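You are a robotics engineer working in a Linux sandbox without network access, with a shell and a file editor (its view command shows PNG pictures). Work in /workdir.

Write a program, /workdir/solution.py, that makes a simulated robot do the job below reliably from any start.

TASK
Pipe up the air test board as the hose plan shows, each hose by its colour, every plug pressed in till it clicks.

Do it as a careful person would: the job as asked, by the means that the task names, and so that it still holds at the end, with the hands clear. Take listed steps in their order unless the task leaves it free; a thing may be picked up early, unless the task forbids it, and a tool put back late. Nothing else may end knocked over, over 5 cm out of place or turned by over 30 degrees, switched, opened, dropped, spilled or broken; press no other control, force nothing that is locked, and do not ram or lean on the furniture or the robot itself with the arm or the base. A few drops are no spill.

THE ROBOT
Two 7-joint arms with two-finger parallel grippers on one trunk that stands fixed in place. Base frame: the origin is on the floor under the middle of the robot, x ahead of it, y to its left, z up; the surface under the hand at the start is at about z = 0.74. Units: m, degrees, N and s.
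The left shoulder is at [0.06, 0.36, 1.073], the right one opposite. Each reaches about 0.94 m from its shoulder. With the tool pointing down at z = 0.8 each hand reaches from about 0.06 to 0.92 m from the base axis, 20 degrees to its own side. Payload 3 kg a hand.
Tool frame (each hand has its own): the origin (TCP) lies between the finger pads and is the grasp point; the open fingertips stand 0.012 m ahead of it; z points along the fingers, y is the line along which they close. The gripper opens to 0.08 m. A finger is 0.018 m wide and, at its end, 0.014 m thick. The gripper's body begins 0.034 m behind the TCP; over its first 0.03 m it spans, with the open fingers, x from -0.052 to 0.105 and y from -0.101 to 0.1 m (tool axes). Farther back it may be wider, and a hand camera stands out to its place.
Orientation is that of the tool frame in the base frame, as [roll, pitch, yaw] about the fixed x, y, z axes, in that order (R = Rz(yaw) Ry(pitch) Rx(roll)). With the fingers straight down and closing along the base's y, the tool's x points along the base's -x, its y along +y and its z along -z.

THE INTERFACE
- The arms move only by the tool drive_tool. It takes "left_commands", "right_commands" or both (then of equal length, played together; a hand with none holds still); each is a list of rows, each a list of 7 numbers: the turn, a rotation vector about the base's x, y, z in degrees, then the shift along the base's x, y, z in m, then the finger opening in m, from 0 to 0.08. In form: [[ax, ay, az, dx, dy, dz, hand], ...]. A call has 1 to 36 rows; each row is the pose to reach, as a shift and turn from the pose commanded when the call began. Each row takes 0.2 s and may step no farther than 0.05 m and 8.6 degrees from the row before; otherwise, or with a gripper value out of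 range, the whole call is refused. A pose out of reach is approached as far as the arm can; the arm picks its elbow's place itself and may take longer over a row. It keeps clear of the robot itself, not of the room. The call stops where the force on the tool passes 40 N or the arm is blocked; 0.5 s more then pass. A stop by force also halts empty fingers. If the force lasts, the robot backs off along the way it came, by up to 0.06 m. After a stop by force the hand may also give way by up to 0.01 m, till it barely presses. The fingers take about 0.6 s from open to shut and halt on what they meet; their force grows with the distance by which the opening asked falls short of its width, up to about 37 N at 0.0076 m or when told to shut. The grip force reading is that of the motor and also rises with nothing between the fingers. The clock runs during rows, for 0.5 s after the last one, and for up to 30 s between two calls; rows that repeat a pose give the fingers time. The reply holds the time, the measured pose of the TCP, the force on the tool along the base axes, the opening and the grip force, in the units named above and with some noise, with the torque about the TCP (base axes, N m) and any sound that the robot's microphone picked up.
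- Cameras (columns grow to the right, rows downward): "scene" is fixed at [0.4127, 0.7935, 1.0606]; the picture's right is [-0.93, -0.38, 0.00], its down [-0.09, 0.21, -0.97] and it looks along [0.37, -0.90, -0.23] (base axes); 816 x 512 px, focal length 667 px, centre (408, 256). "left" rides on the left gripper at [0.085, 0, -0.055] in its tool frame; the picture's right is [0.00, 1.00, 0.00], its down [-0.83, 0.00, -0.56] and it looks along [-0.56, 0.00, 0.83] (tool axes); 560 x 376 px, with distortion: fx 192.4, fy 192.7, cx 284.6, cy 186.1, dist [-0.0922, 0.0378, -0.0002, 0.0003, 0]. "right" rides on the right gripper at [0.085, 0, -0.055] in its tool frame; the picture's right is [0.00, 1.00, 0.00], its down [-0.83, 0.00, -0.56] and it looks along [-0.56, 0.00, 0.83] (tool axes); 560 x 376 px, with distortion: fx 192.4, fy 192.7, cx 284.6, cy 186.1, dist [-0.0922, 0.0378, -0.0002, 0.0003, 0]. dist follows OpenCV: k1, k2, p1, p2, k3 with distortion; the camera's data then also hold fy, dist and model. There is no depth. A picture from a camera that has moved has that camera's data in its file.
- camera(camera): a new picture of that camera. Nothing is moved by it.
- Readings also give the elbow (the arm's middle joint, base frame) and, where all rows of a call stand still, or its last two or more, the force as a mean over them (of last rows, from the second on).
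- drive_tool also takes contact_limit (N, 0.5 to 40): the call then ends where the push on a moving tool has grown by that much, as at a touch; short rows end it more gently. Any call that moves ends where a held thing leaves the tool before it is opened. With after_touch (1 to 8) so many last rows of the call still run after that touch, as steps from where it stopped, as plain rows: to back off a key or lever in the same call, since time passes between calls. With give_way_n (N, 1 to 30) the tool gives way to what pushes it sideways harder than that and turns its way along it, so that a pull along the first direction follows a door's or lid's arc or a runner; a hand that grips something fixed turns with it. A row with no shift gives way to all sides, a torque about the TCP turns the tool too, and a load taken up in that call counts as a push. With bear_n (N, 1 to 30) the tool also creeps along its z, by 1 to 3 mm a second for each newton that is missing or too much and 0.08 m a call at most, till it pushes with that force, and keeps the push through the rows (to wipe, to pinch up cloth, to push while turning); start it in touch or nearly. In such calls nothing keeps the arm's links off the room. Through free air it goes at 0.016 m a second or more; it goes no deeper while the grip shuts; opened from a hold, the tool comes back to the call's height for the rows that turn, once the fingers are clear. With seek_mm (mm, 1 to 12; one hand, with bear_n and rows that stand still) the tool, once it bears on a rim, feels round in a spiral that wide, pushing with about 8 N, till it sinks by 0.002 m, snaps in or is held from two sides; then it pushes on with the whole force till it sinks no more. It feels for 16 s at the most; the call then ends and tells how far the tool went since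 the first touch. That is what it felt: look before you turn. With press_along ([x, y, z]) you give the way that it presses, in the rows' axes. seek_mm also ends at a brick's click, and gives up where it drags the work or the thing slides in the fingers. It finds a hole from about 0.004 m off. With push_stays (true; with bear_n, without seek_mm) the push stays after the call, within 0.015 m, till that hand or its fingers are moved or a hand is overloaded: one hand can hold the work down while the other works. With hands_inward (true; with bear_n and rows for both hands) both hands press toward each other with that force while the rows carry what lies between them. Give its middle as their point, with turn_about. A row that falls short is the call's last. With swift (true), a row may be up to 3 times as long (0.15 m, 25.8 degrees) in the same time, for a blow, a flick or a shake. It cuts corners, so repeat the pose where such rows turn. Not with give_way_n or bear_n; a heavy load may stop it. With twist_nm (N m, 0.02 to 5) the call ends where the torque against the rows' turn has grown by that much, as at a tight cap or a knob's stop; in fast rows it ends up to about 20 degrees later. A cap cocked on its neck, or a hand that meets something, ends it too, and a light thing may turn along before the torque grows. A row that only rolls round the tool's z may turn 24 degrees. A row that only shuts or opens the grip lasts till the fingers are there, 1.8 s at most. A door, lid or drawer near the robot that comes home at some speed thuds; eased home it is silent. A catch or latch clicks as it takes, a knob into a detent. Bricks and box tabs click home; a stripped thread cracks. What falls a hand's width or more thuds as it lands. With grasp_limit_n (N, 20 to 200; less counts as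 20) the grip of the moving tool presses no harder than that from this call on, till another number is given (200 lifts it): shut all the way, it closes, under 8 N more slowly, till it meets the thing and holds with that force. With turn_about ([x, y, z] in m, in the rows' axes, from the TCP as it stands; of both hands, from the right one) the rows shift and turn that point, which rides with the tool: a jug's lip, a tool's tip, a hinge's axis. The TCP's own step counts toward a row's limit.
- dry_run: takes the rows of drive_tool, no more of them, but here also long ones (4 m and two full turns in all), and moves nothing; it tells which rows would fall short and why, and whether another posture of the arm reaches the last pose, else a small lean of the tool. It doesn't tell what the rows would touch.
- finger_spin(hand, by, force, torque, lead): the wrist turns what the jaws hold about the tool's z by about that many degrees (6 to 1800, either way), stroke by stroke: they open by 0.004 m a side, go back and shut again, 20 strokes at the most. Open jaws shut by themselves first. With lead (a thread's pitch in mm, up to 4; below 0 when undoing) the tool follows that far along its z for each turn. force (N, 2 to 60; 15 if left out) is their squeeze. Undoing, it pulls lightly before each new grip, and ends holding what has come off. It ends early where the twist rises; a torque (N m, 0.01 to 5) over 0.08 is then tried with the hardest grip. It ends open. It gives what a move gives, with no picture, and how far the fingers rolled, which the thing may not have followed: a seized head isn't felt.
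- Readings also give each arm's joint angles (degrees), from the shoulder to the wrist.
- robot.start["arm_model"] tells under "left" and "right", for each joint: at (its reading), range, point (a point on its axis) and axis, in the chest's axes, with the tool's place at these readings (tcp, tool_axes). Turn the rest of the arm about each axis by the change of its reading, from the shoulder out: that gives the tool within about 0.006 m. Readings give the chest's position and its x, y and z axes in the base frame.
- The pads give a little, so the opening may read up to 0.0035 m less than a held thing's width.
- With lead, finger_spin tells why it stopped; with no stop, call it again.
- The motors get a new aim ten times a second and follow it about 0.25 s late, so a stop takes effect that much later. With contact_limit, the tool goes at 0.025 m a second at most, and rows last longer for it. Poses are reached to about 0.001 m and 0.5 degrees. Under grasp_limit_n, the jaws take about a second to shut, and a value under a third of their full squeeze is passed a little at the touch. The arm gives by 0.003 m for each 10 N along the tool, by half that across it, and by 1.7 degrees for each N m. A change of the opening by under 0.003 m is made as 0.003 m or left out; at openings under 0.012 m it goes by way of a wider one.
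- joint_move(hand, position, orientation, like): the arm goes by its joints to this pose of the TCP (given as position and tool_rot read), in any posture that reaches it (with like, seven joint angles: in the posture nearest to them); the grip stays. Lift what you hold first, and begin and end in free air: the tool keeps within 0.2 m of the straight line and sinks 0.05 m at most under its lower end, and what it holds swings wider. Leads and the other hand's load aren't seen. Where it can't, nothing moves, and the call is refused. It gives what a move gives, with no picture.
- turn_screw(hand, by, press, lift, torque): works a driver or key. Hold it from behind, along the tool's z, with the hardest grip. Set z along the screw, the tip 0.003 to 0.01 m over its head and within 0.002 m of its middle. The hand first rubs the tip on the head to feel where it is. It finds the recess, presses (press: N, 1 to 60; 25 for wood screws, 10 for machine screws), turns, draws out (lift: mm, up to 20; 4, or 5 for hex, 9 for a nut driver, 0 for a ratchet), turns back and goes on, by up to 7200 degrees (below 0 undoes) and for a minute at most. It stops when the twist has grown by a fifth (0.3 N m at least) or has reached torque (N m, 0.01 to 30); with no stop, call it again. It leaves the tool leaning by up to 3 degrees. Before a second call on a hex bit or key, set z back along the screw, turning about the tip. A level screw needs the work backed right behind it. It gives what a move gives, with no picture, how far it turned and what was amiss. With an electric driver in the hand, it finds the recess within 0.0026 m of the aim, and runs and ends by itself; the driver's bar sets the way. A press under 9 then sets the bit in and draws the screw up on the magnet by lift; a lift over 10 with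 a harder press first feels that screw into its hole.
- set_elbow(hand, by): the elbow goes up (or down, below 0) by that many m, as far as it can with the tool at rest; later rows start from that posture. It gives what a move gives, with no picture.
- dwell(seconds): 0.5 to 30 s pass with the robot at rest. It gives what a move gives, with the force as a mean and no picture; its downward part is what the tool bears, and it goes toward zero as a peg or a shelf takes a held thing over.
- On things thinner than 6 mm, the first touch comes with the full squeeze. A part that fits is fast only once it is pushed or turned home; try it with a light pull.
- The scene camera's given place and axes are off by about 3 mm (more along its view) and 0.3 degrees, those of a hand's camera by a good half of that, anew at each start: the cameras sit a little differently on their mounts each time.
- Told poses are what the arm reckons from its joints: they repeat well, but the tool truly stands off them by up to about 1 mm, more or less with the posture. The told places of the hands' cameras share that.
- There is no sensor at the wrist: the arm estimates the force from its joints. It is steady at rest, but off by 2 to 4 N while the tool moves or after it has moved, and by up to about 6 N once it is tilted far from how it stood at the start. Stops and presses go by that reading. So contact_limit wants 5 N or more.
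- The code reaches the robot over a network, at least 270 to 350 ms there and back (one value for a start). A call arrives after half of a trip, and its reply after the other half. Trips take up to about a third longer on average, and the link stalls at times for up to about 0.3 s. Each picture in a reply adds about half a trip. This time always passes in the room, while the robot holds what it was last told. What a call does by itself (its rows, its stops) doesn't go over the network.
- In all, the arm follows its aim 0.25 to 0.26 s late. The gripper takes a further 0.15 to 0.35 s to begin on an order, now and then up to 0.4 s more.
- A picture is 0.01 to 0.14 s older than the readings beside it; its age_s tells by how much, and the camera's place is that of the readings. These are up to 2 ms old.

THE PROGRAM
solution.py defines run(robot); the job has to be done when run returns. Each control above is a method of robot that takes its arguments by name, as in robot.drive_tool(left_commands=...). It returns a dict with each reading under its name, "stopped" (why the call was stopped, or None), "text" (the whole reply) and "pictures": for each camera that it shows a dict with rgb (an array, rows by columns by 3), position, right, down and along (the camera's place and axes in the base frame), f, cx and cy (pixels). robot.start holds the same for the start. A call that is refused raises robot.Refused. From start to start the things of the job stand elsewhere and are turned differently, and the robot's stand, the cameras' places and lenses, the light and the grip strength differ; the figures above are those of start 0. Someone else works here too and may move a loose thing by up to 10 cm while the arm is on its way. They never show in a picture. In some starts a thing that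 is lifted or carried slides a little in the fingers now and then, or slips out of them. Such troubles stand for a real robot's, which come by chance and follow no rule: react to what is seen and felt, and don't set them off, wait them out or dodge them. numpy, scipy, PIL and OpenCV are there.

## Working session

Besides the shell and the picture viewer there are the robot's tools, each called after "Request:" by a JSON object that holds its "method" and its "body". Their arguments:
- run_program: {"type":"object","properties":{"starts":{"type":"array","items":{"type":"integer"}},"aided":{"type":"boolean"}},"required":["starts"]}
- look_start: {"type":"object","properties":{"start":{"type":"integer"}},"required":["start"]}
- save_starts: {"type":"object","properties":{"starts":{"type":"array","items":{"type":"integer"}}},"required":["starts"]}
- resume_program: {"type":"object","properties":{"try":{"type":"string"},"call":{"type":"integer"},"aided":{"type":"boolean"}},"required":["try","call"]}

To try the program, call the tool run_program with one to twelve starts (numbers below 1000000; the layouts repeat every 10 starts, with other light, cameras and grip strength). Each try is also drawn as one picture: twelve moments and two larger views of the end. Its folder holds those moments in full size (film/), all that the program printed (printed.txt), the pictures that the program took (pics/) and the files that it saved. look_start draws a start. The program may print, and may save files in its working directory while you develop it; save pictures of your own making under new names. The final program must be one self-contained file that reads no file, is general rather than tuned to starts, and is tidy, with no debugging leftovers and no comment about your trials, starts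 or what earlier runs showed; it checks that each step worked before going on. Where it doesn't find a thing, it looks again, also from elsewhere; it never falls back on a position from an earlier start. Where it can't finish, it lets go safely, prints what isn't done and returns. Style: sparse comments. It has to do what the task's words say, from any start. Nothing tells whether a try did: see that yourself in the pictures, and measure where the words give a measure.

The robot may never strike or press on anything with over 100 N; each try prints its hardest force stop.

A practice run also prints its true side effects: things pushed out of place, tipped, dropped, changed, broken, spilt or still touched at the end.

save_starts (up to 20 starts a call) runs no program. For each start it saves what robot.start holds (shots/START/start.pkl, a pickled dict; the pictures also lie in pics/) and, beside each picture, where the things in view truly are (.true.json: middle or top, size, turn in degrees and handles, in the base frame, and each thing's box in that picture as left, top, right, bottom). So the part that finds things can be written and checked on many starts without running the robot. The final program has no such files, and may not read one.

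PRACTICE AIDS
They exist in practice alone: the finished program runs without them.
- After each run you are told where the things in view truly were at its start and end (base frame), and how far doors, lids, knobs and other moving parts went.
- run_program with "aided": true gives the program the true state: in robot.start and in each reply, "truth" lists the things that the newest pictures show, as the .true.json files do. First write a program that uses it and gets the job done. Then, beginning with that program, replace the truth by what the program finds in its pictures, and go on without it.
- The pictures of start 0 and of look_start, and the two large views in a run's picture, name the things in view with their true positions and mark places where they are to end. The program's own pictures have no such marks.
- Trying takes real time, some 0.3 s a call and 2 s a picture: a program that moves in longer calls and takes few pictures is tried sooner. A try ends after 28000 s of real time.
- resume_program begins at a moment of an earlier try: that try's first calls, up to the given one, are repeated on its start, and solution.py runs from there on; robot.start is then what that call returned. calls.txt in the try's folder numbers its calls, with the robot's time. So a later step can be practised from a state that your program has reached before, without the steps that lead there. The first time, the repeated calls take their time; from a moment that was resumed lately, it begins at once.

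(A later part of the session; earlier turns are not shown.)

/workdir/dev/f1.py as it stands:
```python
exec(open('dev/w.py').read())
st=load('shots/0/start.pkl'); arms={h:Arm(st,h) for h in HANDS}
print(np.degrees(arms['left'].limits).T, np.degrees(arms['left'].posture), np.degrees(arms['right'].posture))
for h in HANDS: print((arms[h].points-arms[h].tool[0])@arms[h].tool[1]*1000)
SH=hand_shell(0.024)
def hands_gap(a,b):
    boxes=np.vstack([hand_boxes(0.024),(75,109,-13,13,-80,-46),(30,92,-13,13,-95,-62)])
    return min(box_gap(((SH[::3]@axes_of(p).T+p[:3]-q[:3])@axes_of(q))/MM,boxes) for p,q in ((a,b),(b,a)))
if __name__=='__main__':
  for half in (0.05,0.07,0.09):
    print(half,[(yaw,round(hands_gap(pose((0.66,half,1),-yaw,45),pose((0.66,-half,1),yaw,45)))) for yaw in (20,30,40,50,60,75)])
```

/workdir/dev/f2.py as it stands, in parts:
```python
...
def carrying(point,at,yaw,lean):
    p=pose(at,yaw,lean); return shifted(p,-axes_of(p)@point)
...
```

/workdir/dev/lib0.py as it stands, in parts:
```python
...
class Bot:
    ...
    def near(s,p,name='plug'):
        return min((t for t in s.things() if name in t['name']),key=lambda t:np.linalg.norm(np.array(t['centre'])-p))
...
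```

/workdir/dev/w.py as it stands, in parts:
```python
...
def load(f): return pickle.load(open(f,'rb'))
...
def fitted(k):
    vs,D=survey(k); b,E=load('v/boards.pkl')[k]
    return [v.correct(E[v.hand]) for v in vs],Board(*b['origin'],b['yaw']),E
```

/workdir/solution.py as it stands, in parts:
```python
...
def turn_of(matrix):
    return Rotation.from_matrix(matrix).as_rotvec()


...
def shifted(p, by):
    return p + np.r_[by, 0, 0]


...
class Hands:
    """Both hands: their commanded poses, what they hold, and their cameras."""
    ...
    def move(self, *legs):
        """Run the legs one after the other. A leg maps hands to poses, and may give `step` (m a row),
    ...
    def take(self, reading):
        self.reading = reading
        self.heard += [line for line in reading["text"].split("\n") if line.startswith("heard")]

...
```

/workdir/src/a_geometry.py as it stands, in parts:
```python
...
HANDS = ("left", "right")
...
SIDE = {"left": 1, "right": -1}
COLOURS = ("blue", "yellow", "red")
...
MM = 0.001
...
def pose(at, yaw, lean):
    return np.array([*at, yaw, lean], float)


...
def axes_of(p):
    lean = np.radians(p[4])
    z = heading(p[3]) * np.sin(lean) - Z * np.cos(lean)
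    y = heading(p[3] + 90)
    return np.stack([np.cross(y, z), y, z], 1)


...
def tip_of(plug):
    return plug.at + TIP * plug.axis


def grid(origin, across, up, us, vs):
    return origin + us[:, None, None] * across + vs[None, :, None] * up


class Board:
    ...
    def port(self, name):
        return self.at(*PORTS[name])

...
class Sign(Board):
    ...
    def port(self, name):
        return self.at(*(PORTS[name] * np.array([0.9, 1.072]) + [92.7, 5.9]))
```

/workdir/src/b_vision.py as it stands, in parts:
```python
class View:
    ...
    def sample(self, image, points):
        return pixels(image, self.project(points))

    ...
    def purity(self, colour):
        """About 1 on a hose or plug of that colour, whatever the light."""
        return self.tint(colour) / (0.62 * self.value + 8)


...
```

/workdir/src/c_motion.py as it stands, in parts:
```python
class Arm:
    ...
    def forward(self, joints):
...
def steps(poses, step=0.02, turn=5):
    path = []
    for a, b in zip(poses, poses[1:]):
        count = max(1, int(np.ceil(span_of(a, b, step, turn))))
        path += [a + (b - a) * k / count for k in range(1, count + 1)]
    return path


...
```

```bash
cd /workdir && cat > dev/f3.py <<'EOF'
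exec(open('dev/f2.py').read().split('for by in')[0])
def trace(h,*poses):
    a=arms[h]; q=a.posture; prev=a.home
    for P in poses:
        worst=0
        for p in steps([prev,P],0.02,5):
            for _ in range(3):
                at,axes,slope=a.forward(q); e=np.r_[p[:3]-at,cv2.Rodrigues(axes_of(p)@axes.T)[0].ravel()]
                q=q+slope.T@np.linalg.solve(slope@slope.T+1e-5*np.eye(6),e)
            worst=max(worst,np.linalg.norm(e))
        print(h,P,np.round(np.degrees(q)),round(worst,4)); prev=P
if __name__=='x':
  b=Board(0.664,-0.054,0.798,0); port=b.port('1 B')
  trace('left',pose((0.66,0.3,1.18),-70,45),pose((0.68,0.02,1.02),-70,40),*[carrying(tip_of(PL),port+z*Z,0,46) for z in (0.13,0.03,-0.014)])
  trace('left',*[carrying(tip_of(PL),port+z*Z,0,46) for z in (0.13,0.03,-0.014)])
  trace('right',pose((0.66,0.26,0.92),55,47),pose((0.68,-0.13,1.02),70,40),*[carrying(tip_of(PL),port+z*Z,0,46) for z in (0.13,0.03,-0.014)])
EOF
python3 dev/f3.py; cat runs/006_start0/printed.txt | head -20; grep -h "joint" -r runs/006_start0/calls.txt | head -3; head -c 600 runs/006_start0/calls.txt
```

```text
left [  0.66   0.3    1.18 -70.    45.  ] [ 10.   0. -15. 110.  49.  65. -95.] 0.0
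left [  0.68   0.02   1.02 -70.    40.  ] [ 27.  21.  -1. 106.  54.  34. -85.] 0.0
left [ 0.65 -0.05  0.96  0.   46.  ] [ 96.  58. -63. 107.  49.  13.  16.] 0.0001
left [ 0.65 -0.05  0.86  0.   46.  ] [ 88.  65. -52. 104.  54.   5.  16.] 0.0
left [ 0.65 -0.05  0.82  0.   46.  ] [ 85.  69. -48. 101.  55.   2.  16.] 0.0
left [ 0.65 -0.05  0.96  0.   46.  ] [ 41.  28.  -6. 105. -72.  24.  98.] 0.0
left [ 0.65 -0.05  0.86  0.   46.  ] [ 44.  40. -10. 100. -83.  20. 114.] 0.0
left [ 0.65 -0.05  0.82  0.   46.  ] [ 45.  45. -12.  97. -88.  19. 120.] 0.0
right [ 0.66  0.26  0.92 55.   47.  ] [ 30.  58.  20.  74. -22.   5.   0.] 0.0
right [ 0.68 -0.13  1.02 70.   40.  ] [-53.  47.  76. 117. -22.  27. -45.] 0.0
right [ 0.65 -0.05  0.96  0.   46.  ] [ 85.  38. -54. 124.  27.  -4.  20.] 0.0003
right [ 0.65 -0.05  0.86  0.   46.  ] [ 72.  47. -39. 121.  27. -14.  23.] 0.0
right [ 0.65 -0.05  0.82  0.   46.  ] [ 69.  52. -35. 118.  27. -18.  25.] 0.0
go left [0.6742 0.2147 0.8558] err [ 0.3  0.8 -0.2] 0.3 F [3.0, 0.1, 0.4] g 0.0282 0.1 t 4.1 2.9
go right [ 0.55 -0.1   0.98] err [0. 0. 0.] 0.3 F [-0.5, -0.7, -1.5] g 0.0499 0.2 t 4.1 2.9
go left [0.6743 0.2144 0.7766] err [0.4 0.5 0.6] 0.1 F [2.5, 0.1, 0.4] g 0.0282 0.1 t 5.4 0.9
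go left [0.6739 0.2134 0.7564] err [ 0.  -0.5  0.4] 0.1 F [2.9, -1.4, 0.3] g 0.0282 0.1 t 6.9 1.7
go left [0.6737 0.2134 0.7563] err [-0.2 -0.5  0.3] 0.0 F [2.8, -1.4, 0.4] g 0.0128 36.6 t 8.3 1.4
go left [0.6736 0.2142 1.0862] err [-0.3  0.3  0.2] 0.0 F [2.4, -0.3, 0.0] g 0.0125 37.2 t 11.6 5.1
go left [0.6497 0.2196 1.1705] err [-0.3 -0.4  0.5] 0.3 F [3.0, 0.7, 0.4] g 0.0125 37.6 t 18.0 11.9
{'name': 'blue hose plug', 'centre': [0.708, 0.222, 0.906], 'size': [0.014, 0.014, 0.047], 'yaw': 29.0, 'tilt': 1, 'foot_top_z': [0.882, 0.93]}
{'name': 'blue hose plug', 'centre': [0.656, 0.213, 1.162], 'size': [0.014, 0.014, 0.047], 'yaw': 139.0, 'tilt': 0, 'foot_top_z': [1.139, 1.186]}
go right [0.6618 0.1758 0.9116] err [-0.2 -0.2 -0.4] 0.2 F [-0.8, 0.1, -0.9] g 0.0499 0.1 t 21.4 6.5
{'name': 'blue hose plug', 'centre': [0.703, 0.21, 0.904], 'size': [0.014, 0.014, 0.047], 'yaw': 27.0, 'tilt': 3, 'foot_top_z': [0.88, 0.928]}
go right [0.6654 0.1795 0.9122] err [-39.1 -39.    0.2] 0.7 F [0.0, -0.6, -1.8] g 0.0499 0.1 t 23.4 2.5
     None ['right hand out of reach, approached as far as the arm can: row 1 (row 1: joint 6 at its end (1 is at the shoulder); short by 0.01 m and 0.0 degrees)']
{'name': 'blue hose plug', 'centre': [0.703, 0.21, 0.904], 'size': [0.014, 0.014, 0.047], 'yaw': 27.0, 'tilt': 3, 'foot_top_z': [0.88, 0.928]}
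go right [0.6651 0.1795 0.9119] err [-0.3  0.  -0.3] 0.0 F [0.0, -0.2, -1.6] g 0.0 26.1 t 25.8 2.0
{'name': 'blue hose plug', 'centre': [0.703, 0.21, 0.904], 'size': [0.014, 0.014, 0.047], 'yaw': 27.0, 'tilt': 3, 'foot_top_z': [0.88, 0.928]}
go left [0.74   0.1606 0.9498] err [ 0.   0.6 -0.2] 0.4 F [2.5, -0.9, 1.1] g 0.0125 37.0 t 29.5 5.2
go right [ 0.7195 -0.0406  0.9502] err [-0.5 -0.6  0.2] 0.1 F [0.2, -0.3, -1.6] g 0.0 25.6 t 29.5 5.2
{'name': 'blue hose plug', 'centre': [0.746, 0.154, 0.942], 'size': [0.014, 0.014, 0.047], 'yaw': 139.0, 'tilt': 0, 'foot_top_z': [0.918, 0.965]}
tips [ 0.01386498 -0.00034784  0.02944302] [-0.00932658 -0.00523259  0.05690567]
1 4.1 s drive_tool
2 5.4 s drive_tool
3 6.9 s drive_tool
4 8.3 s drive_tool
5 8.7 s camera
6 11.6 s drive_tool
7 18.0 s drive_tool
8 18.4 s camera
9 21.4 s drive_tool
10 21.8 s camera
11 23.4 s drive_tool
12 23.8 s camera
13 25.8 s drive_tool
14 26.2 s camera
15 26.7 s camera
16 29.5 s drive_tool
17 29.9 s camera
18 31.6 s drive_tool
19 31.9 s camera
20 32.5 s camera
21 34.3 s drive_tool
22 34.7 s camera
23 36.1 s drive_tool
24 37.4 s drive_tool
25 38.7 s drive_tool
26 40.0 s drive_tool
27 41.2 s drive_tool
28 42.5 s drive_tool
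29 43.8 s drive_tool
30 45.2 s drive_tool
31 46.5 s drive_tool
32 
```

```bash
cd /workdir && cat > dev/f4.py <<'EOF'
exec(open('dev/f2.py').read().split('for by in')[0])
def go(h,*poses,q=None):
    a=arms[h]; q=a.posture if q is None else q; m=99
    for p in steps([a.home,*poses],0.03,6):
        for _ in range(3):
            at,axes,slope=a.forward(q); e=np.r_[p[:3]-at,cv2.Rodrigues(axes_of(p)@axes.T)[0].ravel()]
            q=q+slope.T@np.linalg.solve(slope@slope.T+1e-5*np.eye(6),e)
        m=min(m,np.degrees(np.minimum(q-a.limits[:,0],a.limits[:,1]-q).min()),np.degrees(q[3])-36, 99 if np.linalg.norm(e)<0.003 else -99)
    return np.round(np.degrees(q)).astype(int),round(m)
if len(sys.argv)==1:
  for h in HANDS:
    for y in (-0.22,-0.1,0.05,0.18):
        row=[]
        for yaw in (-45,-30,-15,0,15,30,45):
            P=[carrying(tip_of(PL),np.array([0.68,y,z]),yaw,46) for z in (0.93,0.784)]
            lo=P[0].copy(); lo[4]=10
            q,m=go(h,lo,*P); row.append('%3d:%3d(%3d %3d %4d %3d %4d)'%(yaw,m,q[0],q[2],q[4],q[5],q[6]))
        print(h[0],y,' '.join(row))
EOF
python3 dev/f4.py
```

```text
l -0.22 -45:-99( 47  16   -9  38   -7) -30:-99( 45   0  -16  41   22) -15:-99( 46  -2  -29  48   45)   0:-99( 56 -15  -47  30   90)  15:-99( 72 -50    5  43   79)  30:-99( 62 -45    0  68   91)  45:-2232(2387   6 1223 -601 -1376)
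l -0.1 -45: 16( 24  12   -9 -17   -8) -30: 15( 52 -23  -23 -18   42) -15: 25( 64 -39  -51  -8   91)   0: 14( 57 -25  -62  14  105)  15: 11( 55 -18  -56  31  108)  30:  8( 54 -14  -48  47  111)  45:  5( 53 -11  -40  64  114)
l 0.05 -45: 11(-13  43   14 -22  -56) -30:  4( 22   4   -5 -29   -2) -15:  4( 65 -47  -30 -29   66)   0:-28( 57 -37 -107   0  147)  15: -6( 49 -24  -80  19  125)  30: -4( 47 -16  -66  34  123)  45: -4( 46 -12  -54  47  123)
l 0.18 -45: 30(-20  40  117   4 -159) -30:  0(-30  51   24 -33  -65) -15: -2( 27 -12   -7 -35   13)   0:-99( 72 -67  -41 -38   98)  15:-26( 40 -25 -109  13  145)  30:-14( 38 -20  -85  25  133)  45:-10( 37 -15  -68  37  129)
r -0.22 -45:-12( 33 -15  -73  35  131) -30:-17( 34 -19  -92  23  136) -15:-31( 34 -23 -119  13  150)   0:-99( 67 -64  -37 -40   88)  15: -3(  5   8    1 -36   -8)  30:-99(-43  64   37 -35  -91)  45: 40(-22  37  109   8 -151)
r -0.1 -45: -7( 41 -12  -60  44  126) -30: -8( 42 -16  -74  31  127) -15:-13( 45 -23  -91  17  132)   0:-35( 45 -26 -124   6  154)  15:  1( 57 -41  -23 -32   52)  30:  3(  3  20    2 -30  -20)  45: 10(-25  53   27 -23  -78)
r 0.05 -45:  1( 50 -10  -46  58  118) -30:  4( 51 -13  -55  43  115) -15:  5( 52 -18  -64  27  114)   0:  5( 57 -29  -73   9  114)  15: 16( 69 -48  -49 -17   92)  30: 10( 47 -20  -19 -23   32)  45: 13( 14  20   -5 -20  -19)
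r 0.18 -45:-99( 80 -47    3  58   99) -30:-99( 51  -4  -43  75   92) -15:  3( 55 -14  -47  41  100)   0: 13( 56 -18  -52  24   95)  15: 18( 57 -24  -50   7   85)  30: 20( 53 -21  -33  -7   55)  45: 21( 35   4  -18 -10   10)
```

```bash
cd /workdir && cat > dev/m10.py <<'EOF'

def carrying(point,at,yaw,lean):
    p=pose(at,yaw,lean); return shifted(p,-axes_of(p)@point)
def run(robot):
    import pickle
    hands=Hands(robot); tip=np.array([0.0156,0,0.0286])
    hands.move({h:hands.arms[h].home for h in HANDS})
    log=[]
    for h in HANDS:
        for y in (-0.22,-0.1,0.05,0.18):
            row=[]
            for yaw in (-45,-30,-15,0,15,30,45):
                P=[carrying(tip,np.array([0.68,y,z]),yaw,46) for z in (0.93,0.784)]
                lo=P[0].copy(); lo[4]=10
                at,axes=hands.aim[h]
                rows=[[*np.degrees(turn_of(axes_of(p)@axes.T)),*(p[:3]-at),0.02] for p in [lo]+P]
                try: t=robot.dry_run(**{h+'_commands':rows})['text']
                except robot.Refused as e: t='REF '+str(e)
                log.append((h,y,yaw,t))
        if h=='left': hands.move({'left':pose((0.5,0.5,1.03),0,0)})
    q=[]
    hands.move({'left':hands.arms['left'].home,'right':pose((0.5,-0.5,1.03),0,0)})
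    for y,yaw in ((0.05,0),(0.05,-25),(-0.1,0)):
        P=carrying(tip,np.array([0.68,y,0.86]),yaw,46); lo=P.copy(); lo[4]=10
        try:
            for p in (lo,P,lo,hands.arms['left'].home):
                hands.move({'left':p}); q.append((p,hands.reading['left_joint angles'],hands.reading['left_elbow'],hands.reading['time_s']))
        except Trouble as e: print(e,hands.reading['text'][:300])
        hands.take(robot.set_elbow(hand='left',by=0.1)); q.append((p,hands.reading['left_joint angles'],hands.reading['left_elbow'],hands.reading['time_s']))
    pickle.dump((log,q),open('dry.pkl','wb'))
EOF
cat src/[abc]_*.py dev/m10.py > solution.py
```

```text
(no output)
```

Request:
{"method": "run_program", "body": {"starts": [0], "aided": true}}

```text
start 0: the program ran to its end; ended at 60 s after 74 calls; force stops 0; side effects: none; picture: runs/012_start0/film.png
truly, at the start (base frame, m): blue air hose middle [0.643, 0.302, 0.743]; blue hose plug middle [0.678, 0.207, 0.747], turned 31.0 degrees; blue hose plug middle [0.71, 0.226, 0.747], turned -150.0 degrees; blue air hose middle [0.732, -0.446, 0.743]; blue hose plug middle [0.703, -0.349, 0.747], turned 6.0 degrees; blue hose plug middle [0.741, -0.345, 0.747], turned -175.0 degrees; blue air hose middle [0.807, -0.415, 0.743]; blue hose plug middle [0.783, -0.317, 0.747], turned 3.0 degrees; blue hose plug middle [0.821, -0.315, 0.747], turned -178.0 degrees; yellow air hose middle [0.643, -0.453, 0.743]; yellow hose plug middle [0.613, -0.356, 0.747], turned -179.0 degrees; yellow hose plug middle [0.651, -0.352, 0.747], turned -176.0 degrees; yellow air hose middle [0.769, 0.268, 0.743]; yellow hose plug middle [0.765, 0.167, 0.747], turned 10.0 degrees; yellow hose plug middle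 [0.803, 0.172, 0.747], turned -173.0 degrees; yellow air hose middle [0.877, 0.311, 0.743]
truly, at the end (base frame, m): blue air hose middle [0.643, 0.302, 0.743]; blue hose plug middle [0.678, 0.207, 0.747], turned 31.0 degrees; blue hose plug middle [0.71, 0.226, 0.747], turned -150.0 degrees; blue air hose middle [0.732, -0.446, 0.743]; blue hose plug middle [0.703, -0.349, 0.747], turned 6.0 degrees; blue hose plug middle [0.741, -0.345, 0.747], turned -175.0 degrees; blue air hose middle [0.807, -0.415, 0.743]; blue hose plug middle [0.783, -0.317, 0.747], turned 3.0 degrees; blue hose plug middle [0.821, -0.315, 0.747], turned -178.0 degrees; yellow air hose middle [0.643, -0.453, 0.743]; yellow hose plug middle [0.613, -0.356, 0.747], turned -179.0 degrees; yellow hose plug middle [0.651, -0.352, 0.747], turned -176.0 degrees; yellow air hose middle [0.769, 0.268, 0.743]; yellow hose plug middle [0.765, 0.167, 0.747], turned 10.0 degrees; yellow hose plug middle [0.803, 0.172, 0.747], turned -173.0 degrees; yellow air hose middle [0.877, 0.311, 0.743]
```

```bash
cd /workdir && cat runs/012_start0/printed.txt; cat > dev/f5.py <<'EOF'
sys_=__import__('sys'); sys_.argv.append('x'); exec(open('dev/f4.py').read())
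log,q=load('runs/012_start0/dry.pkl')
seen=set()
for h,y,yaw,t in log:
    if yaw==-45: print('\n',h,y,end=': ')
    ok='short' not in t
    print(yaw,'ok' if ok else 'X',end=' | ')
    if t[:25] not in seen and len(seen)<4: seen.add(t[:25]); print('\n>>',t[:400])
print()
a=arms['left']; j=a.posture; prev=a.home
for p,jj,el,t in q:
    for s in steps([prev,p],0.03,6):
        for _ in range(3):
            at,axes,slope=a.forward(j); e=np.r_[s[:3]-at,cv2.Rodrigues(axes_of(s)@axes.T)[0].ravel()]
            j=j+slope.T@np.linalg.solve(slope@slope.T+1e-5*np.eye(6),e)
    print(p,np.round(jj),np.round(np.degrees(j)),np.array(el),t); prev=p; j=np.radians(jj)
EOF
python3 dev/f5.py
```

```text
 left -0.22: -45 X | 
>> left hand would fall short: row 1 (row 1: the arm would meet the other arm; short by 0.012 m and 1.0 degrees; another posture of the arm reaches the last pose)
-30 X | -15 X | 0 X | 15 X | 30 X | 45 X | 
 left -0.1: -45 ok | 
>> every row is in reach
-30 ok | -15 ok | 0 ok | 15 ok | 30 X | 45 X | 
 left 0.05: -45 ok | -30 ok | -15 ok | 0 ok | 15 ok | 30 ok | 45 ok | 
 left 0.18: -45 ok | -30 ok | -15 ok | 0 ok | 15 ok | 30 ok | 45 ok | 
 right -0.22: -45 ok | -30 ok | -15 ok | 0 ok | 15 ok | 30 ok | 45 ok | 
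 right -0.1: -45 ok | -30 ok | -15 ok | 0 ok | 15 ok | 30 ok | 45 ok | 
 right 0.05: -45 ok | -30 ok | -15 ok | 0 ok | 15 ok | 30 ok | 45 ok | 
 right 0.18: -45 X | 
>> right hand would fall short: row 1, 2, 3 (row 1: the arm is stretched; short by 0.022 m and 2.0 degrees; no clear posture reaches the last pose from here; it does with the tool turned by [15.0, -15.0, 22.0] degrees about the base axes)
-30 X | -15 ok | 0 ok | 15 ok | 30 ok | 45 ok | 
[ 0.67  0.05  0.89  0.   10.  ] [ 23.  32.   5. 103. -12.  37.  36.] [ 23.  32.   5. 103. -12.  36.  36.] [0.28 0.26 1.3 ] 28.8
[ 0.67  0.05  0.89  0.   46.  ] [ 73.  45. -54. 116. -48.  -9.  92.] [ 72.  45. -54. 115. -53.  -9.  96.] [0.2  0.13 1.26] 31.7
[ 0.67  0.05  0.89  0.   10.  ] [ 21.  32.   7. 103. -14.  36.  38.] [ 19.  32.   9. 103. -16.  37.  39.] [0.28 0.27 1.3 ] 34.5
[0.58 0.3  1.03 0.   0.  ] [  2.  -2.   4. 127.   0.  55.   6.] [  1.  -2.   5. 127.   0.  55.   6.] [0.13 0.35 1.39] 37.0
[0.58 0.3  1.03 0.   0.  ] [  2.  -2.   4. 127.   0.  55.   6.] [  2.  -2.   4. 127.   0.  55.   6.] [0.13 0.35 1.39] 38.2
[  0.67   0.05   0.89 -25.    10.  ] [ 16.  32.  11. 104. -11.  35.   9.] [ 16.  32.  12. 105. -11.  34.   9.] [0.28 0.28 1.3 ] 40.6
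[  0.67   0.05   0.89 -25.    46.  ] [ 38.  34. -16. 122. -16. -23.  21.] [ 39.  35. -17. 122. -17. -23.  23.] [0.27 0.23 1.29] 42.7
[  0.67   0.05   0.89 -25.    10.  ] [ 13.  32.  14. 104. -13.  35.  10.] [ 11.  33.  17. 104. -16.  35.  12.] [0.29 0.29 1.3 ] 44.9
[0.58 0.3  1.03 0.   0.  ] [ -2.  -2.   8. 127.   0.  55.   6.] [ -2.  -2.   9. 127.   0.  55.   6.] [0.13 0.35 1.39] 47.5
[0.58 0.3  1.03 0.   0.  ] [ -2.  -2.   8. 127.   0.  55.   6.] [ -2.  -2.   8. 127.   0.  55.   6.] [0.13 0.35 1.39] 48.7
[ 0.67 -0.1   0.89  0.   10.  ] [ 28.  47.  13.  78. -20.  50.  49.] [ 29.  47.  12.  78. -20.  50.  49.] [0.3  0.21 1.23] 51.7
[ 0.67 -0.1   0.89  0.   46.  ] [ 54.  43. -21.  94. -60.  18.  98.] [ 54.  43. -20.  94. -61.  19.  98.] [0.24 0.15 1.25] 53.8
[ 0.67 -0.1   0.89  0.   10.  ] [ 29.  47.  12.  78. -20.  50.  49.] [ 29.  47.  12.  78. -20.  50.  49.] [0.3  0.21 1.23] 56.0
[0.58 0.3  1.03 0.   0.  ] [ -2.  -2.   8. 127.   1.  54.   6.] [ -3.  -2.  10. 127.   0.  55.   6.] [0.13 0.35 1.39] 59.1
[0.58 0.3  1.03 0.   0.  ] [ -2.  -2.   8. 127.   0.  55.   6.] [ -2.  -2.   8. 127.   0.  55.   6.] [0.13 0.35 1.39] 60.3
```

```bash
cd /workdir && cat > dev/w5.py <<'EOF'
exec(open('dev/w.py').read())
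P=load('v/plugs.pkl')
for k in (2,3,4,7,8):
    vs,b,E=fitted(k); out=[]
    for v in vs[4:6]:
        span=np.arange(-0.3,0.3,MM); plane=grid(np.r_[b.at(60,SIDE[v.hand]*380)[:2],0.744],X,Y,span,span)
        for c in COLOURS:
            m=np.uint8(v.sample(v.purity(c),plane)>0.35); n,lab,stats,_=cv2.connectedComponentsWithStats(m)
            L=[p for cc,p in P[k] if cc==c and p[2]>0.9]
            for i in range(1,n):
                if stats[i,4]<600: continue
                pts=plane[lab==i]; near=[p for p in L if np.linalg.norm(pts-(p[0]-0.03*p[1]),axis=1).min()<0.006]
                if len(near)==2:
                    mid=(near[0][0]+near[1][0])/2; d=np.linalg.norm((pts-mid)[:,:2],axis=1).max()-0.0025
                    out.append((c[0],round(1000*(2*d+1.14*0.019))))
    print(k,out)
EOF
python3 dev/w5.py
```

```text
2 [('y', 364), ('r', 246), ('b', 366), ('b', 367)]
3 [('y', 368), ('b', 368), ('b', 354)]
4 [('b', 358), ('y', 367), ('r', 246), ('b', 369)]
7 [('y', 365), ('r', 245)]
8 [('y', 367), ('r', 247), ('b', 367), ('y', 357)]
```

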